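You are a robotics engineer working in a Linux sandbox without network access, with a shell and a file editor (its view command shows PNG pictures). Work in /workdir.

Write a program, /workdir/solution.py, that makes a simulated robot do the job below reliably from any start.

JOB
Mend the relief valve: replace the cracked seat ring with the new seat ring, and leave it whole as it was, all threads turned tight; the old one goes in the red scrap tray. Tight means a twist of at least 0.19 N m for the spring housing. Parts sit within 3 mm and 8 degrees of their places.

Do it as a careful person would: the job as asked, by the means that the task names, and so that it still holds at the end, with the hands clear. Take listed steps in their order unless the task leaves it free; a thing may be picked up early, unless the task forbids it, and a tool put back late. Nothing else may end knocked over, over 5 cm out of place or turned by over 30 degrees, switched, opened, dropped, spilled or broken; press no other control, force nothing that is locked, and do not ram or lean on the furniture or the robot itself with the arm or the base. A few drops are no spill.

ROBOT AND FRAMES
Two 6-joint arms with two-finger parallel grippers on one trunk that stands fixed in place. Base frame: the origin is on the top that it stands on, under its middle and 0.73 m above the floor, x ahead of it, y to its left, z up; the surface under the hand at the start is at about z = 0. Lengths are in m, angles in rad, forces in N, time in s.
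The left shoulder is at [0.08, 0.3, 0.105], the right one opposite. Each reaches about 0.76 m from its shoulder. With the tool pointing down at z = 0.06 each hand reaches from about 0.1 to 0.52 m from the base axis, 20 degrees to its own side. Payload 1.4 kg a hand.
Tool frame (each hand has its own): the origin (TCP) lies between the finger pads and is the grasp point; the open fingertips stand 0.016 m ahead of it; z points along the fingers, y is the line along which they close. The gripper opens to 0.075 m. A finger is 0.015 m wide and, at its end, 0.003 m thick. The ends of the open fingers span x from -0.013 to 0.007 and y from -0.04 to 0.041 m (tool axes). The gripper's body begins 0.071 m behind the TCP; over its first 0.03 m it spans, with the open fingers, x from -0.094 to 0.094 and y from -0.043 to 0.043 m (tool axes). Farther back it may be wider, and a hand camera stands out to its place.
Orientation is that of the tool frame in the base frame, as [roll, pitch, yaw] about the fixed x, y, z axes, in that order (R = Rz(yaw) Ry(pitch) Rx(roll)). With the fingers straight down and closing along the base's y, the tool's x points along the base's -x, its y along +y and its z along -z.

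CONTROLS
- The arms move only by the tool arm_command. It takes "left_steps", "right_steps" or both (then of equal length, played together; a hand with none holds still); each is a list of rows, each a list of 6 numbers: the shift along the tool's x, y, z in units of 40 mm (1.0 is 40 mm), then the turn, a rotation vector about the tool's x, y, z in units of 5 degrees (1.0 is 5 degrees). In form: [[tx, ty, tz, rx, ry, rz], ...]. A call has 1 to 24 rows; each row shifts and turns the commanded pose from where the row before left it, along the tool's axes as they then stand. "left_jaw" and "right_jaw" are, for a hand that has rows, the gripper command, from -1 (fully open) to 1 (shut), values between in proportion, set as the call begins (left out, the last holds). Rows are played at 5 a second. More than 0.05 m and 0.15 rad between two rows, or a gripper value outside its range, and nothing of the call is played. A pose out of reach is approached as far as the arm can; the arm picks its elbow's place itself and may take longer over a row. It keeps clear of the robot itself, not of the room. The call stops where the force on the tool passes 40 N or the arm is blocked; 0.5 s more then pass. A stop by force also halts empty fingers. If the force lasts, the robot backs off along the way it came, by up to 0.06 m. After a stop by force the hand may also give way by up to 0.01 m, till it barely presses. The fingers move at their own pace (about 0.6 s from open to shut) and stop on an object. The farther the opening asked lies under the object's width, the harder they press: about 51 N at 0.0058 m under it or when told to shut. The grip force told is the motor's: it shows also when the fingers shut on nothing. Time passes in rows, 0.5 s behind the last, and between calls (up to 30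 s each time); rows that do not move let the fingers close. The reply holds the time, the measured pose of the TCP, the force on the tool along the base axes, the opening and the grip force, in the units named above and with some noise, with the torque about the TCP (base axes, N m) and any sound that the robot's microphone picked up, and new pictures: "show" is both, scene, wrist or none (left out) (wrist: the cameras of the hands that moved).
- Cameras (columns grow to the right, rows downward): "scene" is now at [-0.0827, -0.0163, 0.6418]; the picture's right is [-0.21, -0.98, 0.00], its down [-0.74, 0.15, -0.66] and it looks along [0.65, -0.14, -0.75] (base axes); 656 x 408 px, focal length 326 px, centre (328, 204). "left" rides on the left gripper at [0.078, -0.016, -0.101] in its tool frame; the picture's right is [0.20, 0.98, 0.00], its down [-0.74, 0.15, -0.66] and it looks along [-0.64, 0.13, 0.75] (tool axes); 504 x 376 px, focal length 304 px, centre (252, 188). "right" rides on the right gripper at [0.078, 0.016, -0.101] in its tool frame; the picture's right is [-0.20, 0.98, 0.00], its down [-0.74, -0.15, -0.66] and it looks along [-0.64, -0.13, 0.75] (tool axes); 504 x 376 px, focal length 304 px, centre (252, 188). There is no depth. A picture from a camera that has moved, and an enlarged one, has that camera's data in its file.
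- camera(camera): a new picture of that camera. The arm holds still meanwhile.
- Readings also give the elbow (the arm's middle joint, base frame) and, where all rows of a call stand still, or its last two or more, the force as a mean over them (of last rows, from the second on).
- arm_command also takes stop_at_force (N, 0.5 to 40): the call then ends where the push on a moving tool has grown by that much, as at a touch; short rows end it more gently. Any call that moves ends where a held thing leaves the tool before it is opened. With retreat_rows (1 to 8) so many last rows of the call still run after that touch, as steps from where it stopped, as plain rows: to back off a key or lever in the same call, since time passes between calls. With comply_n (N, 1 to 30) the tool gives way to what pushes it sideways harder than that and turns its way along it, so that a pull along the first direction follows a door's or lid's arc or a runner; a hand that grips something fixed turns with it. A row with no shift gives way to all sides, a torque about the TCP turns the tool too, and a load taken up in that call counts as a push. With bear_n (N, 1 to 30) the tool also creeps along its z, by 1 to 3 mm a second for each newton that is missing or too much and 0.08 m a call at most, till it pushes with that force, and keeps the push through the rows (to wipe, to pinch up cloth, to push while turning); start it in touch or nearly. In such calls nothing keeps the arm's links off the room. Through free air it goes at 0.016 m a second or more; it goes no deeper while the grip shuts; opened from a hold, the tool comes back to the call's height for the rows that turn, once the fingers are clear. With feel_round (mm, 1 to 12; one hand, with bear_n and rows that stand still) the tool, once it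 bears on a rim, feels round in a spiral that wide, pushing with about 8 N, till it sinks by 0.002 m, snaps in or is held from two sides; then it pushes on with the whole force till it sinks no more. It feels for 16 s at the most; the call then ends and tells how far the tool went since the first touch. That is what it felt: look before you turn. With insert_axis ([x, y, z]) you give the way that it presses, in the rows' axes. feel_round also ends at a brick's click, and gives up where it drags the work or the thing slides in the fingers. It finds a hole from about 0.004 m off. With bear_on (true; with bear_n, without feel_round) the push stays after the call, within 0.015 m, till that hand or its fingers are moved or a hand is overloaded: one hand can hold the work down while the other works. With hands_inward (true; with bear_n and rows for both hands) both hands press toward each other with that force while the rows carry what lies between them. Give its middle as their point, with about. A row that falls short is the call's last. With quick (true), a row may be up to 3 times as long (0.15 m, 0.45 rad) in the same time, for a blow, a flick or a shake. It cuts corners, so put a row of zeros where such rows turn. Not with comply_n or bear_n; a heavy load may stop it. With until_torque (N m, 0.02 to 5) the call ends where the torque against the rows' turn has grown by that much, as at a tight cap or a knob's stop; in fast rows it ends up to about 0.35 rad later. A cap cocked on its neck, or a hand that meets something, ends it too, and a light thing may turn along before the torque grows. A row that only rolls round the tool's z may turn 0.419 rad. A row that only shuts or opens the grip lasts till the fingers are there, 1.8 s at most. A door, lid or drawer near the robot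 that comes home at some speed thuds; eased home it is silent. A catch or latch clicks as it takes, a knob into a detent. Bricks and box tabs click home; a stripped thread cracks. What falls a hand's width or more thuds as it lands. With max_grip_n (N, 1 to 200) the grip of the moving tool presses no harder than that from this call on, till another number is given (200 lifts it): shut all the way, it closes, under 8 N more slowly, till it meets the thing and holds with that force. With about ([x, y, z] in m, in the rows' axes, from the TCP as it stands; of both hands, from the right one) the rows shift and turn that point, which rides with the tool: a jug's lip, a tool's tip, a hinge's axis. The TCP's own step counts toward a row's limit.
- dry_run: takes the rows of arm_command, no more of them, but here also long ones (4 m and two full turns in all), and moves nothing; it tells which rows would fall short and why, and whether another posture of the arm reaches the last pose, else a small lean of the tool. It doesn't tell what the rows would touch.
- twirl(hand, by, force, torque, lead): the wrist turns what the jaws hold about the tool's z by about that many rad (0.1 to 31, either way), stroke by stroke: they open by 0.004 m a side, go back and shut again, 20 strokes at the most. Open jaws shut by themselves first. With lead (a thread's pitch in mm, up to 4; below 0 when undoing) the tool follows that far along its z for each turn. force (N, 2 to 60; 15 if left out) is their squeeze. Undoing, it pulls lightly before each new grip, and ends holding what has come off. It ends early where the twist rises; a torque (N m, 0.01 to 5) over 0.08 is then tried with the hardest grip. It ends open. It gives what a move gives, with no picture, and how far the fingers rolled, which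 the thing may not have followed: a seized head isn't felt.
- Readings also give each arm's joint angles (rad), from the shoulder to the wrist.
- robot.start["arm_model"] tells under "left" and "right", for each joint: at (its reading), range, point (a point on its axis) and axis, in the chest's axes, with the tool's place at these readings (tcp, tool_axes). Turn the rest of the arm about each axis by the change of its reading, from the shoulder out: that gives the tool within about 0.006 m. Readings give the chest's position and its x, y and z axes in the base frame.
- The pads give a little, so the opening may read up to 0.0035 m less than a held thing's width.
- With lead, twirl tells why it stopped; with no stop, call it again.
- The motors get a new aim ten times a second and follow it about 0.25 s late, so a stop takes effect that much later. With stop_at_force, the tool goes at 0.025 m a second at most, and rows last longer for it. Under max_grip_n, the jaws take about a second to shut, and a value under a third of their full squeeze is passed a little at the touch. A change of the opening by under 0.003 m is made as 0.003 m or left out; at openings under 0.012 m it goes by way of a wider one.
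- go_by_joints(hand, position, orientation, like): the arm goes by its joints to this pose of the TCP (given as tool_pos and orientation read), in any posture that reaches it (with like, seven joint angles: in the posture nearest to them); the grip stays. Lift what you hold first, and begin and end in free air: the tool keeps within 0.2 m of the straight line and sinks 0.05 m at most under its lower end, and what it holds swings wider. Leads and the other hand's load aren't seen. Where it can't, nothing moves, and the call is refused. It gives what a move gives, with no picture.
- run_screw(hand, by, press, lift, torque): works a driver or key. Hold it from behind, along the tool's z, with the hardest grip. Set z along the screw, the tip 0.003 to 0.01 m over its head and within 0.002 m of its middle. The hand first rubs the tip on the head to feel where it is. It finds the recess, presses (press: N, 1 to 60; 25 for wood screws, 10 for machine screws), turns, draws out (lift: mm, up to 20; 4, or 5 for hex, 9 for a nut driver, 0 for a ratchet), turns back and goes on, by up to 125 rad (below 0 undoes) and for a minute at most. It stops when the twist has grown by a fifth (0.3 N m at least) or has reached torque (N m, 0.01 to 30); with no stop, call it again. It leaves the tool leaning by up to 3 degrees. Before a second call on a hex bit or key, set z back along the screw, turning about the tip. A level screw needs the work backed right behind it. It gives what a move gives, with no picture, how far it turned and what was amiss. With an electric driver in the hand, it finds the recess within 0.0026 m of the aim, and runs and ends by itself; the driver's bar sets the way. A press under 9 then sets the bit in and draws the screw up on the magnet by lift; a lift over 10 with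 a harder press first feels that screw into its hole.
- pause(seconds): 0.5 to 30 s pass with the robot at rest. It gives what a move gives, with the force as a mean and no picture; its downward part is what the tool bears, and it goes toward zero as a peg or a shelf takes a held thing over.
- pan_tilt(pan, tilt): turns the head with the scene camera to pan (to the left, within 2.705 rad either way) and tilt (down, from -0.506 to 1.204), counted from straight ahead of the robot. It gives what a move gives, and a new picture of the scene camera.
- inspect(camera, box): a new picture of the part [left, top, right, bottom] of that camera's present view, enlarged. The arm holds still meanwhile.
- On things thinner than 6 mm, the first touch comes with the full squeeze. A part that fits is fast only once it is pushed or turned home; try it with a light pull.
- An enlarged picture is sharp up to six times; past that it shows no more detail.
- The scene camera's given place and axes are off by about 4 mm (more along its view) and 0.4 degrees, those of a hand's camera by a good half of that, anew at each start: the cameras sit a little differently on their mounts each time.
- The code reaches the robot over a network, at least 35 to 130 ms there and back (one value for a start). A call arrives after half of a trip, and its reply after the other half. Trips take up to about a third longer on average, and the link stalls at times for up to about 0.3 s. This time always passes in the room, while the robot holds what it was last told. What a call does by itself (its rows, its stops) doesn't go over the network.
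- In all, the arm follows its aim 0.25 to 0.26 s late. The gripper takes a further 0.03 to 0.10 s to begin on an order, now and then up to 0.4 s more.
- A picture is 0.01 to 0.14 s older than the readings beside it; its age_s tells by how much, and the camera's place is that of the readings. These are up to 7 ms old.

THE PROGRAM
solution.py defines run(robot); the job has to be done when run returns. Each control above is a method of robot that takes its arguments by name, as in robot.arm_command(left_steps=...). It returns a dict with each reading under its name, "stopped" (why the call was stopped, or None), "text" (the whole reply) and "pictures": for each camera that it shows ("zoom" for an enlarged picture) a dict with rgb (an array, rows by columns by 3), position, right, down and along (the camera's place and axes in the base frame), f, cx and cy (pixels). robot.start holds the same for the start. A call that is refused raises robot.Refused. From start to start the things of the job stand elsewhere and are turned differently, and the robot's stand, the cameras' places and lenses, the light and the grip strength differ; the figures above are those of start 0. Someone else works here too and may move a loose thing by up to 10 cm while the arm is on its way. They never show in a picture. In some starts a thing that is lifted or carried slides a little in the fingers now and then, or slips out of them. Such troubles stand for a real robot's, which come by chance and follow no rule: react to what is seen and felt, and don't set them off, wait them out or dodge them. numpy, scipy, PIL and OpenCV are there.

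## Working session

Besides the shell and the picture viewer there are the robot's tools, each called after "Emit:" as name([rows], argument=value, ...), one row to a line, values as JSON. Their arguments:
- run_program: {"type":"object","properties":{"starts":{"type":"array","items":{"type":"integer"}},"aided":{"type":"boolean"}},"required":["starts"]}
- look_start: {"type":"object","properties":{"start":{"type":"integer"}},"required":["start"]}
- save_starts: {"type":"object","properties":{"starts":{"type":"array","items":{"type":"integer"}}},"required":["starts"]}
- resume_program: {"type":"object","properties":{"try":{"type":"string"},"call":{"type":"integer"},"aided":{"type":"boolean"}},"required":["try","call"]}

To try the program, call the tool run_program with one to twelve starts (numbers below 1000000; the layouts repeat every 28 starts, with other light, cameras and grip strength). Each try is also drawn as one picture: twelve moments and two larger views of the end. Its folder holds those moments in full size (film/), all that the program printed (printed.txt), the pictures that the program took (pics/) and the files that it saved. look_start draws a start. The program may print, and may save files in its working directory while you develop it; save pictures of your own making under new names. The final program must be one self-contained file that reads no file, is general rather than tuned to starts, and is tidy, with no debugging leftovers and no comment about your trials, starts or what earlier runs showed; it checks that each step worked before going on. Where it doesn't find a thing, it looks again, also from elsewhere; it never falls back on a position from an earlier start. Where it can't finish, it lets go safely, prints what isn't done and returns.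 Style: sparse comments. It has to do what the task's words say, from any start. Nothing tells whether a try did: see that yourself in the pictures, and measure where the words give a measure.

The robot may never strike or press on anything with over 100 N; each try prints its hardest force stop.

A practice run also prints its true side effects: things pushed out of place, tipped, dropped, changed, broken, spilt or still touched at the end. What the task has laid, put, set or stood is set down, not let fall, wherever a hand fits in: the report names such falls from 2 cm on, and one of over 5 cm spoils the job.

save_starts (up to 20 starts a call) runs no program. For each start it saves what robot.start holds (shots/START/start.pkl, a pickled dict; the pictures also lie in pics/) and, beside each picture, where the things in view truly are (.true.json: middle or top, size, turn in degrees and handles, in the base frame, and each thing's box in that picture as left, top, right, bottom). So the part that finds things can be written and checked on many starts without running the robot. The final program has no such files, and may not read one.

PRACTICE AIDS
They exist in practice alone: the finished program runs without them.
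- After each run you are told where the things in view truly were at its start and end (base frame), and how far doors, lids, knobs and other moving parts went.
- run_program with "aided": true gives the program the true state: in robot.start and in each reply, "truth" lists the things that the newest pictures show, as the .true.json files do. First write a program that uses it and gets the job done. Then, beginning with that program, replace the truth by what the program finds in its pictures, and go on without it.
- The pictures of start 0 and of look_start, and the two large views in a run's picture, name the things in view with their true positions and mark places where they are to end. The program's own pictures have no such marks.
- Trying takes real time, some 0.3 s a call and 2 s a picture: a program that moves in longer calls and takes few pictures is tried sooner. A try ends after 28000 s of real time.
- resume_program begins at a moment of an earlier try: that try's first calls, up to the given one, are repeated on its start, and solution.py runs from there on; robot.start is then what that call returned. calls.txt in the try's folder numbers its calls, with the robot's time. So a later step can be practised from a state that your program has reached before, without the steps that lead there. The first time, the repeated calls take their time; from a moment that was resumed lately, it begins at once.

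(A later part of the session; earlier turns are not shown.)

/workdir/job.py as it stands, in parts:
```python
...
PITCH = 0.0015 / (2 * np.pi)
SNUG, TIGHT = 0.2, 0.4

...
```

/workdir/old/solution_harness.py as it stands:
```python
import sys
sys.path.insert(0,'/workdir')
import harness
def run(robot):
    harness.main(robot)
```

```bash
cd /workdir && cat motion.py && cat harness.py && cat solution_harness.py && cat build.py
```

```text
from collections import namedtuple
from contextlib import suppress
from itertools import islice, product

import cv2
import numpy as np
from numpy.linalg import inv, norm
from scipy.ndimage import distance_transform_edt, gaussian_filter
from scipy.spatial import ConvexHull
from scipy.spatial.transform import Rotation

UP = np.array([0.0, 0.0, 1.0])


class Trouble(Exception):
    pass


def rot(v):
    return cv2.Rodrigues(np.asarray(v, float))[0]


def frame(p, R=np.eye(3)):
    T = np.eye(4)
    T[:3, :3], T[:3, 3] = R, p
    return T


def apply(T, points):
    return np.asarray(points) @ T[:3, :3].T + T[:3, 3]


def twist(A, B):
    return np.r_[B[:3, 3] - A[:3, 3], Rotation.from_matrix(B[:3, :3] @ A[:3, :3].T).as_rotvec()]


def nudged(T, step):
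    step = np.r_[step, np.zeros(6 - len(step))]
    return frame(T[:3, 3] + step[:3], rot(step[3:]) @ T[:3, :3])


def raised(T, by):
    return nudged(T, by * UP)


def turned(T, angle, about):
    about = np.r_[about[:2], 0]
    return frame(about, rot(angle * UP)) @ frame(-about) @ T


def tool(point, heading, lean, at=(0, 0, 0)):
    """Tool pose that leans toward the heading and has its own point `at` on the given point."""
    return frame(point, rot([0, 0, heading]) @ rot([0, -lean, 0]) @ np.diag([-1.0, 1.0, -1.0])) @ frame(-np.array(at))


class Arm:
    """Kinematics with a model of the readings' errors, and moves that allow for sag and friction."""
    JOINTS = [0, 1, 3, 4, 5, 6]
    STIFFNESS = np.array([80.0, 80.0, 80.0, 10.0, 10.0, 10.0])
    ROW_UNITS, RESOLUTION = np.repeat([0.04, np.radians(5)], 3), np.repeat([1e-4, np.radians(0.01)], 3)
    DRAG, REACH_DRAG = np.array([4.3, 2.0, 9.5, 9.0, 7.3, 5.7]) * 1e-3, np.eye(6)[1] * 0.027

    def __init__(self, robot, name):
        self.robot, self.name = robot, name
        model, chest = robot.start["arm_model"][name], np.array(robot.start["chest position"])
        self.zero, self.limits, self.points, self.axes = (
            np.array(model[k])[self.JOINTS] for k in ("at", "range", "point", "axis"))
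        self.points = self.points + chest
        self.axes /= norm(self.axes, axis=1)[:, None]
        self.home = frame(model["tcp"] + chest, Rotation.from_matrix(np.transpose(model["tool_axes"])).as_matrix())
        self.base = self.points[0, :2]
        self.offsets, self.shift, self.load = np.zeros(6), np.zeros(3), 0.0
        self.read(robot.start)
        self.aim = self.chain(self.q)[0]

    def read(self, reply):
        self.reply = reply
        R = Rotation.from_euler("xyz", reply[self.name + "_orientation"]).as_matrix()
        self.q = np.array(reply[self.name + "_joint angles"])[self.JOINTS]
        self.agree(frame(reply[self.name + "_tool_pos"], R))
        self.opening = reply[self.name + "_opening"]

    def agree(self, told):
        """Sharpens the joint angles with a reading of the tool's pose."""
        T, J = self.chain(self.q)
        weighted = J.T * np.repeat([100.0, 6.0], 3)
        self.q = self.q + np.linalg.solve(weighted @ J + np.eye(6), weighted @ twist(T, told))

    def chain(self, q):
        R, t, axes, points = np.eye(3), np.zeros(3), [], []
        for axis, point, angle in zip(self.axes, self.points, q - self.zero):
            axes.append(R @ axis)
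            points.append(R @ point + t)
            R = R @ rot(axis * angle)
            t = points[-1] - R @ point
        T = frame(t, R) @ self.home
        return T, np.vstack([np.cross(axes, T[:3, 3] - points).T, np.transpose(axes)])

    def forward(self, q):
        T, J = self.chain(q + self.offsets)
        return frame(self.shift) @ T, J

    @property
    def pose(self):
        return self.forward(self.q)[0]

    def solve(self, T, q=None):
        """Joint angles for a pose, and their distance from the nearest joint limit."""
        if q is None:
            q = self.zero + np.eye(6)[0] * self.axes[0, 2] * self.bearing(T[:3, 3])
        for _ in range(25):
            now, J = self.forward(q)
            miss = twist(now, T)
            if np.abs(miss).max() < 1e-5:
                return q, min((q - self.limits[:, 0]).min(), (self.limits[:, 1] - q).min())
            step = np.linalg.solve(J.T @ J + 1e-6 * np.eye(6), J.T @ miss)
            q = q + step * min(1.0, 0.5 / np.abs(step).max())
        return q, -1.0

    def bearing(self, p):
        return np.arctan2(p[1] - self.base[1], p[0] - self.base[0])

    def reachable(self, T):
        """The pose, leant outward as far as the arm needs to get there."""
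        bearing = self.bearing(T[:3, 3])
        for lean in np.arange(8) * 0.08:
            leant = nudged(T, [0, 0, 0, lean * np.sin(bearing), -lean * np.cos(bearing), 0])
            if self.solve(leant)[1] > 0.04:
                break
        return leant

    def play(self, rows, jaw=None, **options):
        if jaw is not None:
            options[self.name + "_jaw"] = float(np.clip(1 - jaw / 0.0375, -1, 1))
        for first in range(0, len(rows), 24):
            self.read(self.robot.arm_command(**{self.name + "_steps": rows[first:first + 24]}, **options))
            if self.reply["stopped"]:
                self.aim = self.chain(self.q)[0]
                return False
        return True

    def send(self, aims, **options):
        """Sets the motors' aim to one posture after another, in whole steps of the robot's resolution."""
        rows = []
        for T in (self.chain(aim)[0] for aim in aims):
            step = twist(self.aim, T)
            for left in range(int(max(norm(step[:3]) / 0.048, norm(step[3:]) / 0.148)) + 1, 0, -1):
                step = (twist(self.aim, T).reshape(2, 3) @ self.aim[:3, :3]).ravel() / left
                step = np.rint(step / self.RESOLUTION) * self.RESOLUTION
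                self.aim = self.aim @ frame(step[:3], rot(step[3:]))
                rows.append((step / self.ROW_UNITS).round(6).tolist())
        return self.play(rows, **options)

    def lead(self, q, way):
        """How far the motors' aim has to lie past a posture to move each joint its way, or (0) to rest."""
        lever = self.chain(q)[1][2]
        return self.load * lever / self.STIFFNESS + way * (self.DRAG + np.abs(lever[1]) * self.REACH_DRAG)

    def follow(self, path, **options):
        q, way, aims = self.q, np.zeros(6), []
        for posture in path:
            moving = np.abs(posture - q) > 7e-4
            way, q = np.where(moving, np.sign(posture - q), way), np.where(moving, posture, q)
            aims.append(q + self.lead(q, way))
        return self.send(aims, **options)

    def rest(self):
        self.follow([self.q])

    def route(self, goals, step, turn):
        """Postures through the goals; the way curves round the arm's base."""
        path, T = [self.q], self.pose
        for goal in goals:
            swing = self.bearing(goal[:3, 3]) - self.bearing(T[:3, 3])
            way, whole = twist(T, turned(goal, -swing, self.base)), twist(T, goal)
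            n = int(max(norm(whole[:3]) / step, norm(whole[3:]) / turn)) + 1
            for s in np.arange(1, n + 1) / n:
                q, margin = self.solve(turned(nudged(T, way * s), swing * s, self.base), path[-1])
                if margin < -0.15:
                    raise Trouble(f"the {self.name} arm cannot reach where it has to go")
                path.append(np.clip(q, self.limits[:, 0] + 0.015, self.limits[:, 1] - 0.015))
            T = goal
        return path[1:]

    def move(self, *goals, step=0.025, turn=0.1, **options):
        return self.follow(self.route(goals, step, turn), **options)

    def settle(self, goal, within=0.001):
        for _ in range(4):
            miss = twist(self.pose, goal)
            if norm(miss[:3]) < within and norm(miss[3:]) < 10 * within:
                break
            self.move(goal)

    def point_slopes(self, at):
        T, J = self.forward(self.q)
        return J[:3] + np.cross(J[3:].T, T[:3, :3] @ at).T

    def inch(self, at, target, within=0.0004):
        """Brings a point of the tool to a target with shoulder and wrist alone; friction holds the other joints."""
        joints, push, rest = [1, 3, 4], np.zeros(6), self.q
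        for _ in range(14):
            slopes, turn = self.point_slopes(at)[:, joints], np.zeros(6)
            miss = target - apply(self.pose, at)
            need = np.linalg.solve(slopes, miss)
            turn[joints] = need * (np.abs(need) * norm(slopes, axis=0) > within * np.array([3, 1, 1]))
            if norm(miss[:2]) < within and abs(miss[2]) < 3 * within or not turn.any():
                break
            before, way = self.q, np.sign(turn)
            rest = np.where(np.isin(range(6), joints), before, rest)
            if not self.send([rest + 0.8 * turn + self.lead(before, way) + push]):
                break
            push[joints] += 0.4 * (0.8 * turn - (self.q - before))[joints]

    def sink(self, at, depth, **options):
        """Lowers a point of the tool with the shoulder alone."""
        step = -np.eye(6)[1] * depth / self.point_slopes(at)[2, 1]
        rows = int(abs(depth) / 0.004) + 1
        return self.follow([self.q + step * (i + 1) / rows for i in range(rows)], **options)

    def stir(self, at, radius, depth):
        """Leads a point of the tool round a spiral with the wrist, while the shoulder presses it down."""
        slopes, shares = self.point_slopes(at), np.linspace(0, 1, 24)
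        spiral = radius * np.minimum(0.3 + shares, 1) * np.array([np.cos(6 * np.pi * shares), np.sin(6 * np.pi * shares)])
        path = np.tile(self.q - np.eye(6)[1] * depth / slopes[2, 1], (len(shares), 1))
        path[:, 3:5] += np.linalg.solve(slopes[:2, 3:5], spiral).T
        return self.follow(path)

    def jaws(self, opening, force=200):
        self.play([[0.0] * 6] * (6 if opening == 0 else 2), jaw=opening, max_grip_n=force)
import sys,pickle,os,time,json,traceback,builtins
import numpy as np,cv2
import motion,vision,job
from vd import draw
np.set_printoptions(precision=2,suppress=True,linewidth=170)
class Proxy:
    def __init__(s,robot,start=None):
        s._r=robot;s.n=0;s.start=start or robot.start;s.Refused=robot.Refused;s.t=0;s.truth={}
    def __getattr__(s,k):
        f=getattr(s._r,k)
        def g(**kw):
            r=f(**kw);s.n+=1;s.t=r.get('time',s.t);s.last=r
            for t in r.get('truth',[]) or []: s.truth[t['name']]=t
            if r.get('stopped'): log('  STOP',k,r['stopped'])
            for l in r['text'].split('\n'):
                if 'sound' in l.lower() or 'heard' in l.lower(): log('  SOUND',l[:200])
            return r
        return g
R=None;LOG=None;MOT=[]
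def log(*a):
    LOG.write('[%d %.0f] '%(R.n,R.t)+' '.join(str(x) for x in a)+'\n');LOG.flush()
def instrument():
    fit0=vision.fit;cnt=[0]
    def fit(view,shape,pose,spread,blockers=()):
        out=fit0(view,shape,pose,spread,blockers)
        who=sys._getframe(1).f_code.co_name
        if who=='<genexpr>':
            who=sys._getframe(3).f_code.co_name
            if out[1]<0.6: return out
        if who=='sight': who=sys._getframe(2).f_code.co_name+'.s'
        d=motion.twist(pose,out[0])*1e3;cnt[0]+=1
        log('  fit%03d'%cnt[0],who,'sup %.2f'%out[1],d.round(1))
        try: cv2.imwrite('ov/%03d.jpg'%cnt[0],draw(view,[(shape,out[0],blockers)],2,'%d %s %.2f'%(cnt[0],who,out[1])))
        except Exception as e: log('draw',e)
        pickle.dump(([(view.pose,view.f,view.centre)],pose,spread,out[0],R.n),open('ov/%03d.pkl'%cnt[0],'wb'))
        return out
    vision.fit=job.fit=fit
    play0=motion.Arm.play
    def play(s,rows,jaw=None,**o):
        q0=s.q.copy()
        ok=play0(s,rows,jaw,**o)
        r=s.reply;h=s.name;f=sys._getframe(1);kind=f.f_code.co_name
        if kind=='send': f=sys._getframe(2);kind=f.f_code.co_name
        qa=s.q.copy()
        for _ in range(4):
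            T,Jm=s.chain(qa);qa=qa+np.linalg.solve(Jm,motion.twist(T,s.aim))
        MOT.append(dict(h=h,n=R.n,q0=q0,aims=[qa],q=s.q.copy(),free=(None if kind=='jaws' else kind=='follow'),op=s.opening,grip=r[h+'_grip_force'],F=r[h+'_ft_force'],M=r[h+'_moment'],pose=s.pose,want=f.f_locals.get('q',s.q) if kind=='follow' else s.q))
        return ok
    motion.Arm.play=play
    job.print=log;vision.print=log
def droppers(plan):
    """plan: list of [step, part name, rise]; lets the part fall once when the hand has risen that far"""
    play0=motion.Arm.play;low={}
    def play(s,rows,jaw=None,**o):
        d=next((d for d in plan if s.part and d[0]==STEP[0] and d[1]==s.part.name),None)
        if not s.part: low.pop(s.name,None)
        if d is None or jaw is not None: return play0(s,rows,jaw,**o)
        z0=low.setdefault(s.name,s.pose[2,3]);T=s.pose
        for i,r in enumerate(rows):
            T=T@motion.frame(np.array(r[:3])*0.04,motion.rot(np.radians(5)*np.array(r[3:])))
            if (d[2](np.linalg.norm(T[:2,3]-JJ[0].valve[:2,3]),T[2,3]-z0) if callable(d[2]) else T[2,3]-z0>d[2]):
                if not play0(s,rows[:i+1],None,**o): return False
                plan.remove(d);log('DROP',d[:2],'at',s.carried[:3,3]*1e3)
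                play0(s,[[0.]*6]*(3 if len(d)<4 else 1),s.opening+0.005);play0(s,[[0.]*6]*3,0)
                s.reply['stopped']='the held thing left the tool';s.aim=s.chain(s.q)[0]
                return False
        return play0(s,rows,jaw,**o)
    motion.Arm.play=play
STEP=[''];JJ=[]
def snap(J,name): J.turn_head(*J.gaze);cv2.imwrite(name+'.jpg',J.scene(vision.around(J.valve,0.16,0,0.08)).rgb[:,:,::-1].astype(np.uint8))
def seed(robot): return np.random.default_rng(int(np.asarray(robot.start['pictures']['scene']['rgb'],np.int64).sum()))
class OldPart(tuple):
    def __new__(c,*a): return tuple.__new__(c,a)
    name=property(lambda s:s[0])
class U(pickle.Unpickler):
    def find_class(s,m,n): return OldPart if n=='Part' else super().find_class(m,n)
def load(d,name):
    J,n=U(open('/workdir/runs/%s/cp_%s.pkl'%(d,name),'rb')).load()
    if not hasattr(J,'handled'):
        J.handled={job.CASE.name,job.OLD.name};J.plate=(np.abs((vision.Bench.PLACES-J.valve[:2,3])@J.valve[:2,:2])<[0.045,0.06]).all(-1)
    return J,n
def save(J,name):
    for o in (J,*J.hands): o.robot=None
    pickle.dump((J,R.n),open('cp_%s.pkl'%name,'wb'))
    for o in (J,*J.hands): o.robot=R
def main(robot,resume=None,until=None,extra=None,resync=False,drops=None,tolerate=()):
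    global R,LOG
    os.makedirs('ov',exist_ok=True);LOG=open('log.txt','w');R=Proxy(robot);instrument()
    if drops: droppers(drops)
    steps=[f.__name__ for f,_ in job.STEPS]
    if resume:
        d,name=resume;J,R.n=load(d,name)
        P={p.name:p for p in (job.CASE,job.POPPET,job.OLD,job.NEW)};J.fitted=[P[p.name] for p in J.fitted]
        for h in J.hands: h.part=h.part and P[h.part.name]
        for o in (J,*J.hands): o.robot=R
        steps=steps[steps.index(name)+1:] if name in steps else []
        if resync:
            for h in J.hands: h.read(robot.start);h.aim=h.chain(h.q)[0] if h.name in resync else h.aim
    else: J=job.Repair(R)
    JJ.append(J)
    try:
        for st in steps:
            if until=='': break
            log('==',st);STEP[0]=st
            try: getattr(J,st)()
            except motion.Trouble as err:
                if st not in tolerate: raise
                log('TOLERATED',err);print(st,err);snap(J,st)
                if J.main.part: J.release(J.main,0)
                J.stand_by(J.main)
            save(J,st)
            if st==until: break
        if extra: extra(J,R,log)
    except Exception as err:
        log(traceback.format_exc());print(traceback.format_exc().strip().split('\n')[-1])
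        if isinstance(err,(motion.Trouble,robot.Refused)) and STEP[0]!='prepare':
            save(J,'failed');log('== give_up');J.give_up()
            snap(J,'end')
    for h in J.hands: log(h.name,'offsets',h.offsets*1e3,'shift',h.shift*1e3)
    log('end');pickle.dump(MOT,open('mot.pkl','wb'))
import sys; sys.path.insert(0,'/workdir')
import harness
def run(robot): harness.main(robot)
import re,sys
out=[]
for f in ('motion.py','vision.py','job.py'):
    s=open(f).read()
    s=re.sub(r'^from (motion|vision) import \*\n+','',s,flags=re.M)
    s=''.join(l for l in s.splitlines(True) if not l.rstrip().endswith('#D'))
    out.append(s.strip('\n'))
open(sys.argv[1] if len(sys.argv)>1 else 'final.py','w').write('\n\n\n'.join(out)+'\n')
```

```bash
cd /workdir && cat vision.py
```

```text
from motion import *

ANY, MAT, BRASS, RED, WHITE, DARK, BLUE = range(7)
CUES = np.array([[0, 0, 0], [-1, 1, 0], [0.3, 0.3, -0.7], [0.8, -0.8, 0], [0.5, -0.5, 0.6],
                 [-0.2, -0.2, -0.2], [-0.7, 0, 0.7]], np.float32)


class View:
    def __init__(self, picture):
        axes = np.column_stack([picture[k] for k in ("right", "down", "along")])
        self.pose = frame(picture["position"], Rotation.from_matrix(axes).as_matrix())
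        self.f, self.centre = picture["f"], np.array([picture["cx"], picture["cy"]]) - 0.5
        self.rgb = np.asarray(picture["rgb"], np.float32)
        self.size = np.array(self.rgb.shape[1::-1])

    @property
    def eye(self):
        return self.pose[:3, 3]

    def project(self, points):
        local = (points - self.eye) @ self.pose[:3, :3]
        return self.centre + self.f * local[..., :2] / np.maximum(local[..., 2:], 1e-3)

    def hit(self, pixels, z):
        xy = (np.asarray(pixels, float) - self.centre) / self.f
        rays = np.concatenate([xy, np.ones_like(xy[..., :1])], -1) @ self.pose[:3, :3].T
        return self.eye + rays * (z - self.eye[2]) / np.minimum(rays[..., 2:], -1e-3)

    def shows(self, pixels, margin=2):
        return ((pixels >= margin) & (pixels <= self.size - 1 - margin)).all(-1)


def hidden(points, eye, solids):
    """Which points a stack of coaxial cylinders (radius, low, high) hides from the eye."""
    out = np.zeros(len(points), bool)
    ray = eye - points
    for radius, low, high in solids:
        ends = (np.array([low + 2e-4, high - 2e-4]) - points[:, 2:]) / (ray[:, 2:] + 1e-9)
        first, last = np.clip(ends.min(1), 0, 1), np.clip(ends.max(1), 0, 1)
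        nearest = np.clip(-(points[:, :2] * ray[:, :2]).sum(1) / (ray[:, :2] ** 2).sum(1), first, last)
        gap = np.linalg.norm(points[:, :2] + nearest[:, None] * ray[:, :2], axis=1)
        out |= (last > first) & (gap < radius - 2e-4)
    return out


class Shape:
    """A turned part as seen: its edges as points, tangents, inward directions and colour cues."""

    def __init__(self, solids=(), walls=(), rims=(), lines=None):
        self.solids, self.walls, self.rims, self.lines = list(solids), list(walls), list(rims), lines

    def topped(self, other, z):
        return Shape(self.solids + [(r, a + z, b + z) for r, a, b in other.solids],
                     self.walls + [(r, a + z, b + z, cue) for r, a, b, cue in other.walls],
                     self.rims + [(r, a + z, *rest) for r, a, *rest in other.rims], self.lines)

    def either_way(self, height):
        """The shape as seen from the end that is nearer to the eye."""
        def lines(eye):
            flip, lift = (np.ones(3), 0) if eye[2] > height / 2 else (np.array([1, 1, -1]), height * UP)
            points, tangents, inward, cues = self.edges(eye * flip + lift)
            yield points * flip + lift, tangents * flip, inward * flip, cues
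        return Shape(self.solids, lines=lines)

    def edges(self, eye):
        parts = list(self.lines(eye)) if self.lines else []
        facing, distance = np.arctan2(eye[1], eye[0]), np.hypot(*eye[:2])
        for radius, low, high, cue in self.walls:
            for side in (-1, 1):
                angle = facing + side * np.arccos(min(radius / distance, 1.0))
                out = np.array([np.cos(angle), np.sin(angle), 0])
                heights = np.linspace(low, high, int((high - low) / 0.0015) + 3)[1:-1, None]
                parts.append((radius * out + heights * UP, UP, -out, cue))
        for radius, z, inward, span, cue in self.rims:
            angles = facing + np.radians(np.linspace(*span, int(radius * (span[1] - span[0]) / 0.09) + 2))
            out = np.column_stack([np.cos(angles), np.sin(angles), 0 * angles])
            parts.append((radius * out + z * UP, np.cross(UP, out), inward[0] * out + inward[1] * UP, cue))
        points, tangents, inward = (np.vstack([np.broadcast_to(p[k], p[0].shape) for p in parts]) for k in range(3))
        cues = np.concatenate([np.full(len(p[0]), p[3]) for p in parts])
        seen = ~hidden(points, eye, self.solids)
        return points[seen], tangents[seen], inward[seen], cues[seen]


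def plate_outline(eye):
    half, bevel = np.array([0.045, 0.06, 0.006]) - PLATE_BEVEL, PLATE_BEVEL
    for axis in (0, 1):
        for side in (-1, 1):
            out, along = side * np.eye(3)[axis], np.eye(3)[1 - axis]
            near = eye @ out > half[axis] + bevel
            core = half[axis] * out + (0.006 + (-1 if near else 1) * half[2]) * UP
            normal = np.cross(along, eye - core)
            normal *= np.sign(normal @ (out - UP if near else out + UP)) / np.linalg.norm(normal)
            spots = np.linspace(-1, 1, 40)[:, None] * (half[1 - axis] - 0.003)
            yield core + bevel * normal + spots * along, along, normal, MAT


PLATE_BEVEL = 0.002
NEAR, ALL, FAR = (-75, 75), (-178, 178), (95, 265)
IN, OUT, ABOVE, BELOW = (-1, 0), (1, 0), (0, 1), (0, -1)


class Outline:
    """The edges of a shape at a pose, as one view should show them."""

    def __init__(self, view, shape, pose, blockers=()):
        inverse = np.linalg.inv(pose)
        points, tangents, inward, cues = shape.edges(apply(inverse, view.eye))
        points, tangents, inward = apply(pose, points), tangents @ pose[:3, :3].T, inward @ pose[:3, :3].T
        pixels = view.project(points)
        keep = view.shows(pixels)
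        for blocker in blockers:
            keep &= ~blocker(points, view.eye)
        points, tangents, inward, self.cues, self.pixels = (a[keep] for a in (points, tangents, inward, cues, pixels))
        slopes = np.stack([view.project(points + 1e-5 * e) - self.pixels for e in np.eye(3)], -1) / 1e-5
        along = np.einsum("nij,nj->ni", slopes, tangents)
        self.along = along / (np.linalg.norm(along, axis=1, keepdims=True) + 1e-9)
        across = self.along[:, ::-1] * [1, -1]
        self.across = across * np.where(np.einsum("ni,nij,nj->n", across, slopes, inward) < 0, -1, 1)[:, None]
        lever = points - pose[:3, 3]
        self.shift, self.slide = (np.hstack([g, np.cross(lever, g)]) for g in (
            np.einsum("ni,nij->nj", d, slopes) for d in (self.across, self.along)))
        self.view = view

    def response(self, cell, reach, width):
        """Edge strength on a small grid round each point; the first axis runs across the edge."""
        rgb = cv2.GaussianBlur(self.view.rgb, (0, 0), max(0.6 * cell, 0.7))
        a, b = np.arange(-reach - 1, reach + 2) * cell, np.arange(-width, width + 1) * cell
        at = (self.pixels[:, None, None] + a[:, None, None] * self.across[:, None, None]
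              + b[:, None] * self.along[:, None, None]).astype(np.float32)
        flat = at.reshape(len(at), -1, 2)
        patch = cv2.remap(rgb, flat, None, cv2.INTER_LINEAR, borderMode=cv2.BORDER_REPLICATE).reshape(*at.shape[:3], 3)
        step = (patch[:, 2:] - patch[:, :-2]) * (110 / self.view.rgb.mean())
        signed = np.maximum(np.einsum("nabc,nc->nab", step, CUES[self.cues]), 0)
        return np.where((self.cues == ANY)[:, None, None], 0.4 * np.linalg.norm(step, axis=-1), signed)


def search(view, shape, pose, spread, blockers=()):
    """Rough pose, from random trials within the spread (a matrix of twists, one a column)."""
    rng = np.random.default_rng(0)
    for scale in (1.0, 0.35):
        outline = Outline(view, shape, pose, blockers)
        if len(outline.cues) < 12:
            break
        shift, slide = outline.shift @ spread * scale, outline.slide @ spread * scale
        cell = max(np.median(np.sqrt((shift ** 2 + slide ** 2).sum(1))) * 2.4 / 22, 0.8)
        strength = outline.response(cell, 22, 22)
        strength = strength / (strength + 12) * np.where(outline.cues == ANY, 0.4, 1.0)[:, None, None]
        index = np.arange(len(shift))[:, None]
        trials = rng.normal(size=(spread.shape[1], 4000))
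        for blur, jitter in ((1.6, 0.25), (1.2, 0.15), (0.8, 0.08), (0.5, 0.04), (0.5, 0)):
            field = gaussian_filter(strength, (0, blur, 0))
            a, b = (np.clip(np.rint(g @ trials / cell).astype(int) + 22, 0, 44) for g in (shift, slide))
            score = field[index, a, b].mean(0) - 0.003 * (trials ** 2).sum(0)
            best = trials[:, np.argsort(-score)[:40]]
            trials = np.hstack([best, np.repeat(best, 40, 1) + jitter * rng.normal(size=(len(best), 1600))])
        pose = nudged(pose, spread @ best[:, 0] * scale)
    return pose


def refine(view, shape, pose, prior, spread, blockers=()):
    """Pose fitted to the nearest edges, and the share of the outline that lies on one."""
    unspread = np.linalg.pinv(spread)
    for widths in ((2.5, 1.8), (1.5, 1.0), (1.0, 0.8, 0.8)):
        outline = Outline(view, shape, pose, blockers)
        if len(outline.cues) < 12:
            return pose, 0.0, None
        strength, shift = outline.response(1.0, 8, 1).mean(2), outline.shift @ spread
        before, peak, after = strength[:, :-2], strength[:, 1:-1], strength[:, 2:]
        spots = np.arange(-7, 8) + np.clip(0.5 * (after - before) / np.maximum(2 * peak - before - after, 1e-6), -0.5, 0.5)
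        worth = (peak > before) * (peak >= after) * peak ** 2 / (peak ** 2 + 25)
        strayed = unspread @ twist(prior, pose)
        step = np.zeros(spread.shape[1])
        for width in widths:
            for _ in range(3):
                pull = worth * np.exp(-0.5 * ((spots - (shift @ step)[:, None]) / width) ** 2)
                weight = pull.sum(1) / (pull.sum(1) + 0.15)
                goal = (pull * spots).sum(1) / (pull.sum(1) + 1e-9)
                pulled = shift.T * weight / 2.0 ** 2
                step = np.linalg.solve(pulled @ shift + np.eye(len(step)), pulled @ goal - strayed)
        pose = nudged(pose, spread @ step)
    return pose, float((pull.sum(1) > 0.2).mean()), (outline.shift.T * weight / 2.0 ** 2) @ outline.shift


def loose(shift, tilt=0.0, turn=0.0):
    sizes = np.r_[np.broadcast_to(shift, 3), tilt, tilt, turn]
    return np.diag(sizes)[:, sizes > 0]


def fit(view, shape, pose, spread, blockers=()):
    return refine(view, shape, search(view, shape, pose, spread, blockers), pose, spread, blockers)


def ring_shape(cue):
    return Shape(solids=[(0.0124, 0, 0.0115)], walls=[(0.01255, 0.001, 0.011, cue)],
                 rims=[(0.01255, 0.0007, ABOVE, NEAR, cue), (0.0123, 0.012, IN, FAR, cue),
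                       (0.0072, 0.012, OUT, NEAR, ANY), (0.0066, 0.0117, OUT, FAR, ANY)])


BODY = Shape(solids=[(0.0212, 0.012, 0.049)], walls=[(0.0213, 0.040, 0.049, BRASS)], lines=plate_outline)
BOSS = BODY.topped(Shape(solids=[(0.016, 0.05, 0.062)], walls=[(0.01696, 0.052, 0.060, ANY)],
                         rims=[(0.02144, 0.04927, ABOVE, NEAR, ANY), (0.01665, 0.05, ABOVE, NEAR, ANY),
                               (0.01613, 0.062, IN, ALL, ANY)]), 0)
HOUSING = Shape(solids=[(0.0212, 0, 0.012), (0.0203, 0.012, 0.067), (0.022, 0.067, 0.087)],
                walls=[(0.0213, 0.001, 0.011, BRASS), (0.0204, 0.018, 0.029, BRASS), (0.0207, 0.032, 0.051, RED),
                       (0.0204, 0.054, 0.061, BRASS), (0.0222, 0.069, 0.086, BRASS)],
                rims=[(0.0207, 0.0306, ABOVE, NEAR, RED), (0.0207, 0.0524, BELOW, NEAR, RED),
                      (0.020, 0.0913, IN, (115, 245), BRASS)])
TOPPLED = HOUSING.topped(Shape(rims=[(0.0213, 0.0003, ABOVE, NEAR, BRASS), (0.0213, 0.0003, IN, FAR, BRASS),
                                     (0.0200, 0.0913, BELOW, NEAR, BRASS)]), 0)
STACK = Shape(solids=[(0.0139, 0, 0.0064), (0.0128, 0.007, 0.0124), (0.011, 0.013, 0.048), (0.0128, 0.048, 0.054),
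                      (0.0066, 0.054, 0.0625)],
              walls=[(0.014, 0.0005, 0.006, ANY), (0.0129, 0.0075, 0.012, BRASS), (0.0129, 0.048, 0.054, DARK),
                     (0.00675, 0.054, 0.0625, DARK)],
              rims=[(0.014, -0.0002, ABOVE, NEAR, ANY), (0.014, 0.0064, BELOW, NEAR, ANY),
                    (0.0129, 0.00704, ABOVE, NEAR, BRASS), (0.0129, 0.0124, BELOW, NEAR, ANY)])
NEW_RING, OLD_RING = ring_shape(WHITE), ring_shape(ANY)
PLATE, SHOULDER, SEAT, SEAT_TOP, THREAD_START, LABEL = 0.012, 0.05, 0.062, 0.074, 0.056, 0.0415
CLOSED = BODY.topped(HOUSING, SHOULDER)

FINGER_EDGES = np.array([[[5, 0, 15.7], [-4.8, 0, 15.2]], [[-5.5, 0, 14.8], [-13.5, 0, 6.5]],
                         [[5.6, 3, 15.5], [5.55, 5.5, 1.8]], [[5.55, 5.5, 1.8], [3.8, 8.5, -7.1]]]) / 1000


def finger_shape(opening):
    def lines(eye):
        for side in (-1, 1):
            for k, (a, b) in enumerate((FINGER_EDGES + [0, opening / 2, 0]) * [1, side, 1]):
                yield np.linspace(a, b, 14)[1:-1], b - a, np.array([0, side if k < 2 else -side, 0]), DARK
    return Shape(lines=lines)


FINGER_HULL = np.array([[5, 0, 16], [-5, 0, 15.5], [5.6, 3, 16], [-5, 3, 15.5], [14, 3, -62], [14, 25, -62],
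                        [-55, 0, -40], [-55, 0, -62], [-30, 25, -62]]) / 1000
PALM = np.array([[x, y, z] for x in (-0.05, 0.018) for y in (-0.08, 0.08) for z in (-0.09, -0.071)])


def convex_blocker(corners):
    planes = ConvexHull(corners).equations

    def blocks(points, eye):
        height, slope = points @ planes[:, :3].T + planes[:, 3], (eye - points) @ planes[:, :3].T + 1e-12
        cross = -height / slope
        return np.where(slope < 0, cross, 0).max(1) < np.where(slope > 0, cross, 1).min(1)
    return blocks


def shape_blocker(shape, pose):
    return lambda points, eye: hidden(apply(inv(pose), points), apply(inv(pose), eye), shape.solids)


def around(pose, radius, low, high):
    return apply(pose, [[radius * np.cos(a), radius * np.sin(a), z] for a in np.arange(8) * np.pi / 4 for z in (low, high)])


def label(view, pose):
    """The print on the housing's label by degrees round its axis, as far as it shows. It repeats after half a turn."""
    middle, out = apply(pose, LABEL * UP), np.array([rot(np.radians(bearing) * UP)[:, 0] for bearing in range(360)])
    points = middle + 0.0207 * out + np.linspace(-0.007, 0.007, 15)[:, None, None] * UP
    ink = cv2.remap(view.rgb[..., 1], view.project(points).astype(np.float32), None, cv2.INTER_LINEAR)
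    facing = out @ (view.eye - middle) > 0.5 * norm((view.eye - middle)[:2])
    return ((ink - ink[:, facing].mean()) * facing).reshape(15, 2, 180).sum(1)


def take(robot, camera, lens, points=None):
    """A picture, enlarged round the given points."""
    if points is None:
        return View(robot.camera(camera=camera)["pictures"][camera])
    pixels = lens.project(points)
    low, high = np.clip(pixels.min(0), 0, lens.size), np.clip(pixels.max(0), 0, lens.size)
    size = lens.size * max(((high - low) / lens.size).max(), 1 / 6)
    low = np.clip((low + high - size) / 2, 0, lens.size - size)
    high = low + size
    return View(robot.inspect(camera=camera, box=[int(v) for v in (*low, *high)])["pictures"]["zoom"])


class Hand(Arm):
    """An arm with its camera; each sight of the valve corrects the model of the arm."""

    def __init__(self, robot, name):
        super().__init__(robot, name)
        self.lens = View(robot.start["pictures"][name])
        self.mount = self.camera = inv(self.pose) @ self.lens.pose
        self.doubt = np.diag(np.r_[[0.03] * 6, 0.005, 0.005, 0.002] ** 2)
        self.sighted, self.part, self.held = self.q, None, None

    @property
    def carried(self):
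        return self.pose @ self.held

    @property
    def lean(self):
        """The lean of the tool at which the held part is upright."""
        return np.arccos(-self.held[2, 2])

    def holds(self):
        return abs(self.opening - self.part.width) < self.part.play

    def look(self, points=None):
        self.lens.pose = self.pose @ self.camera
        view = take(self.robot, self.name, self.lens, points)
        self.agree(view.pose @ inv(self.mount))
        view.pose = self.pose @ self.camera
        return view

    def fingers(self):
        hull = FINGER_HULL + [0, self.opening / 2, 0]
        return [convex_blocker(apply(self.pose, corners)) for corners in (hull, hull * [1, -1, 1], PALM)]

    def find_fingers(self):
        reach = self.opening / 2 + 0.015
        view = self.look(apply(self.pose, [[0.008, y, z] for y in (-reach, reach) for z in (-0.015, 0.028)]))
        seen, support, _ = fit(view, finger_shape(self.opening), self.pose, loose(0.003))
        if support > 0.6:
            self.camera = inv(seen) @ view.pose
        return support > 0.6

    def slopes(self, point):
        T, J = self.forward(self.q)
        return np.vstack([np.hstack([J[:3] + np.cross(J[3:].T, point - T[:3, 3]).T, np.eye(3)]), np.pad(J[3:], ((0, 0), (0, 3)))])

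    def sight(self, view, shape, pose, blockers=()):
        """Corrects the arm's model, and the view with it, from a thing whose pose is known."""
        drift = 0.002 + 0.004 * min(np.abs(self.q - self.sighted).max(), 1.0)
        doubt = self.doubt + np.diag(np.r_[[drift] * 6, [0.0005] * 3] ** 2)
        G = self.slopes(pose[:3, 3])
        seen, support, knowledge = fit(view, shape, pose, np.linalg.cholesky(G @ doubt @ G.T), [*self.fingers(), *blockers])
        if support < 0.55:
            return False
        true = pose @ inv(seen) @ self.pose
        H = self.slopes(true[:3, 3])
        for _ in range(3):
            step = doubt @ H.T @ np.linalg.solve(H @ doubt @ H.T, twist(self.pose, true))
            self.offsets, self.shift = self.offsets + step[:6], self.shift + step[6:]
        self.doubt, self.sighted = inv(inv(doubt) + G.T @ knowledge @ G), self.q
        view.pose = self.pose @ self.camera
        return True


class Bench:
    """One view of the table, sorted by colour and laid out flat."""
    CELL, CORNER = 0.002, np.array([-0.02, -0.62])
    PLACES = np.stack(np.mgrid[:360, :700], -1) * CELL + CORNER

    def __init__(self, view):
        self.view = view
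        rgb = cv2.GaussianBlur(view.rgb, (0, 0), 0.8) + 6
        green = (rgb[..., 1] > 1.07 * rgb[..., 0]) & (rgb[..., 1] > 1.04 * rgb[..., 2]) & (rgb[..., 1] > 50)
        tone = np.log(rgb / (np.median(rgb[green], 0) if green.mean() > 0.01 else rgb.mean() * np.array([0.9, 1.1, 0.92])))
        light = tone[..., 1]
        warm, cool = tone[..., 0] - light, tone[..., 2] - light
        self.mat = (np.abs(warm) < 0.075) & (np.abs(cool) < 0.09) & (light > -0.9) & (light < 0.35)
        self.red = (warm > 0.75) & (cool > -0.35)
        self.ruddy = (warm > 0.55) & (cool > -0.45)
        self.brass = (warm > 0.1) & (cool < -0.25)
        self.pale = (warm > 0.09) & (warm < 0.35) & (cool > -0.1) & (light > -0.1)
        self.blue = cool - warm > 0.45
        self.black = (rgb.max(-1) < 0.5 * rgb.mean()) & ~self.blue
        self.brown = (warm > 0.35) & (warm < 0.8) & (cool > -0.3) & (light < -0.25)

    def flat(self, mask, z, nearer=0.0):
        toward = self.view.eye[:2] - self.PLACES
        places = self.PLACES + nearer * toward / (norm(toward, axis=-1, keepdims=True) + 1e-9)
        pixels = self.view.project(np.dstack([places, np.full(places.shape[:2], z)]))
        return cv2.remap(mask.astype(np.float32), pixels.astype(np.float32), None, cv2.INTER_LINEAR)

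    def share(self, layer, inner, outer):
        n = int(outer / self.CELL)
        distance = np.hypot(*np.mgrid[-n:n + 1, -n:n + 1]) * self.CELL
        kernel = ((distance >= inner) & (distance <= outer)).astype(np.float32)
        return cv2.filter2D(layer, -1, kernel / kernel.sum())

    def peaks(self, score, least, z):
        for _ in range(4):
            best = np.unravel_index(score.argmax(), score.shape)
            if score[best] < least:
                return
            yield frame([*self.PLACES[best], z])
            score = score * (norm(self.PLACES - self.PLACES[best], axis=-1) > 0.03)

    def housings(self, z):
        foot, top = (self.flat(self.brass, z + height) for height in (0.008, 0.088))
        cap = np.maximum(self.share(top, 0.008, 0.02) - self.share(top, 0.028, 0.04), 0)
        label = self.share(self.flat(self.ruddy, z + LABEL, 0.02), 0, 0.008)
        return self.peaks(self.share(foot, 0, 0.014) * cap * (0.3 + label), 0.03, z)

    def labels(self):
        red, brass = self.flat(self.ruddy, 0.035), self.flat(self.brass, 0.035)
        between = self.share(brass, 0.016, 0.034) - self.share(brass, 0.06, 0.07)
        return self.peaks(self.share(red, 0, 0.012) * np.clip(between, 0, 0.4), 0.03, 0)

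    def rings(self, colour, ground, z=0.0, within=True):
        ring, ground = self.flat(colour, z + 0.009), self.flat(ground, z + 0.006)
        score = self.share(ring, 0.006, 0.013) - self.share(ring, 0.02, 0.026)
        return self.peaks(score * self.share(ground, 0.02, 0.03) * within, 0.1, z)

    def springs(self):
        return self.peaks(self.share(self.flat(self.blue, 0.035), 0, 0.014), 0.3, 0.005)

    def tray(self):
        red = self.flat(self.red, 0.035) * self.flat(self.red, 0.002)
        evidence = red - np.maximum(self.flat(self.mat, 0.035), self.flat(self.mat, 0.002))
        grid, best = np.stack(np.mgrid[-42:43, -42:43], -1) * self.CELL, (0.25, None)
        for yaw in np.arange(18) * np.pi / 18:
            kernel = (np.abs(grid @ rot(yaw * UP)[:2, :2]) < [0.065, 0.05]).all(-1).astype(np.float32)
            score = cv2.filter2D(evidence, -1, kernel / kernel.sum())
            if score.max() > best[0]:
                best = score.max(), frame([*self.PLACES[score > score.max() - 0.005].mean(0), 0], rot(yaw * UP))
        return best[1]
```

```bash
cd /workdir && sed -i 's/^SNUG, TIGHT = 0.2, 0.4$/SNUG, TIGHT = 0.2, 0.55/' job.py && grep -n "SNUG, TIGHT" job.py && cp solution_harness.py solution.py && cat ends.py sumup.sh tight.py slips.py brief.sh && ls runs | tail -20
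```

```text
13:SNUG, TIGHT = 0.2, 0.55
import sys,glob,re
for d in sorted(glob.glob('runs/%s*'%sys.argv[1])):
    s=open(d+'/log.txt',errors='ignore').read()
    L=[re.sub(r'\s+',' ',l)[:80] for l in s.split('\n') if re.search(r'DROP|slipped|TOLER|Trouble:|Error|does not|beside|SOUND|righting|False|down 0\.0|lift risen (-|[0-3]\.)|merit (-|0)|final foot',l) and not l.startswith(' ')]
    print('##',d[9:],'; '.join(L))
#!/bin/bash
# one-glance summary of runs
for d in runs/$1*; do echo "## $d $(grep -a "] == " $d/log.txt | tail -1) $(tail -1 $d/log.txt)"; grep -a 'Trouble\|Error\|slipped\|slid back\|does not\|beside\|righting\|final foot\|down 0.0\|in tray F\|SOUND\|STOP' $d/log.txt | grep -av 'torque grew\|^    \|^  File' | cut -c1-130; done
import sys,glob,re,pickle,numpy as np
for d in sorted(sum((glob.glob('runs/%s*'%a) for a in sys.argv[1:]),[])):
    s=open(d+'/log.txt',errors='ignore').read()
    if '== screw_on' not in s: continue
    st=np.array(re.findall(r'stroke (\S+) -> (\S+) \((\S+)\) Mz (\S+)',s.split('== screw_on')[1]),float)
    un=np.array(re.findall(r'stroke (\S+) -> (\S+) \((\S+)\) Mz (\S+)',s.split('== remove_poppet')[0]),float)
    a=st[:,0]-st[:,1];stop=np.abs(st[:,1]-st[:,2])>0.15
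    print(d[5:],'n',len(st),'sweep %.2f'%(st[0,0]-st[0,2]),'total %.2f'%a[:-1].sum(),'stops',np.flatnonzero(stop)-len(st),'last',a[-2:].round(2),'Mz free %.2f'%np.median(st[:-2,3]),st[-2:,3])
import sys,glob,re,numpy as np
for d in sorted(x for x in sum((glob.glob('runs/%s*'%a) for a in sys.argv[1:]),[]) if glob.glob(x+'/log.txt')):
    out=[];step='';prev=None
    for l in open(d+'/log.txt',errors='ignore'):
        if '] == ' in l: step=l.split('== ')[1].strip()
        m=re.search(r'lift risen (\S+) slid \[(.*)\]',l)
        if m:
            v=np.array(m[2].split(),float)
            if np.linalg.norm(v[:3])>2.5 or float(m[1])<4: out.append('%s lift %s slid %.0f'%(step,m[1],np.linalg.norm(v[:3])))
            prev=None
        m=re.search(r'(see_held|watch_housing) sup (\S+) \[(.*)\]',l)
        if m and float(m[2])>0.7 and np.linalg.norm(np.array(m[3].split(),float)[:3])>4: out.append('%s %s shift %s'%(step,l.split(']')[0],m[3].split()[:3]))
        if 'slipped' in l or 'slid back' in l: out.append(step+' '+l.strip())
    if out: print(d[5:],'; '.join(out))
#!/bin/bash
# brief.sh run from-step [to-step]
for d in runs/$1*; do echo "## $d"; sed -n "/== ${2:-prepare}/,/== ${3:-zzz}/p" $d/log.txt | grep -av '^  File\|^    \|offsets\|\.s sup 0\.[789]\|] held\|Traceback\|^$\|see_held sup 0\.[789]\|watch_housing sup 0\.[89]\|merit 3.0\|] stroke.*Mz -\?0\.[01]' | cut -c1-140; done
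048_start150
048_start151
049_start168
049_start169
049_start170
049_start171
049_start174
049_start177
050_start177
051_start196
051_start197
051_start198
051_start199
051_start202
051_start203
051_start208
051_start209
052_start203
053_start203
054_start203
```

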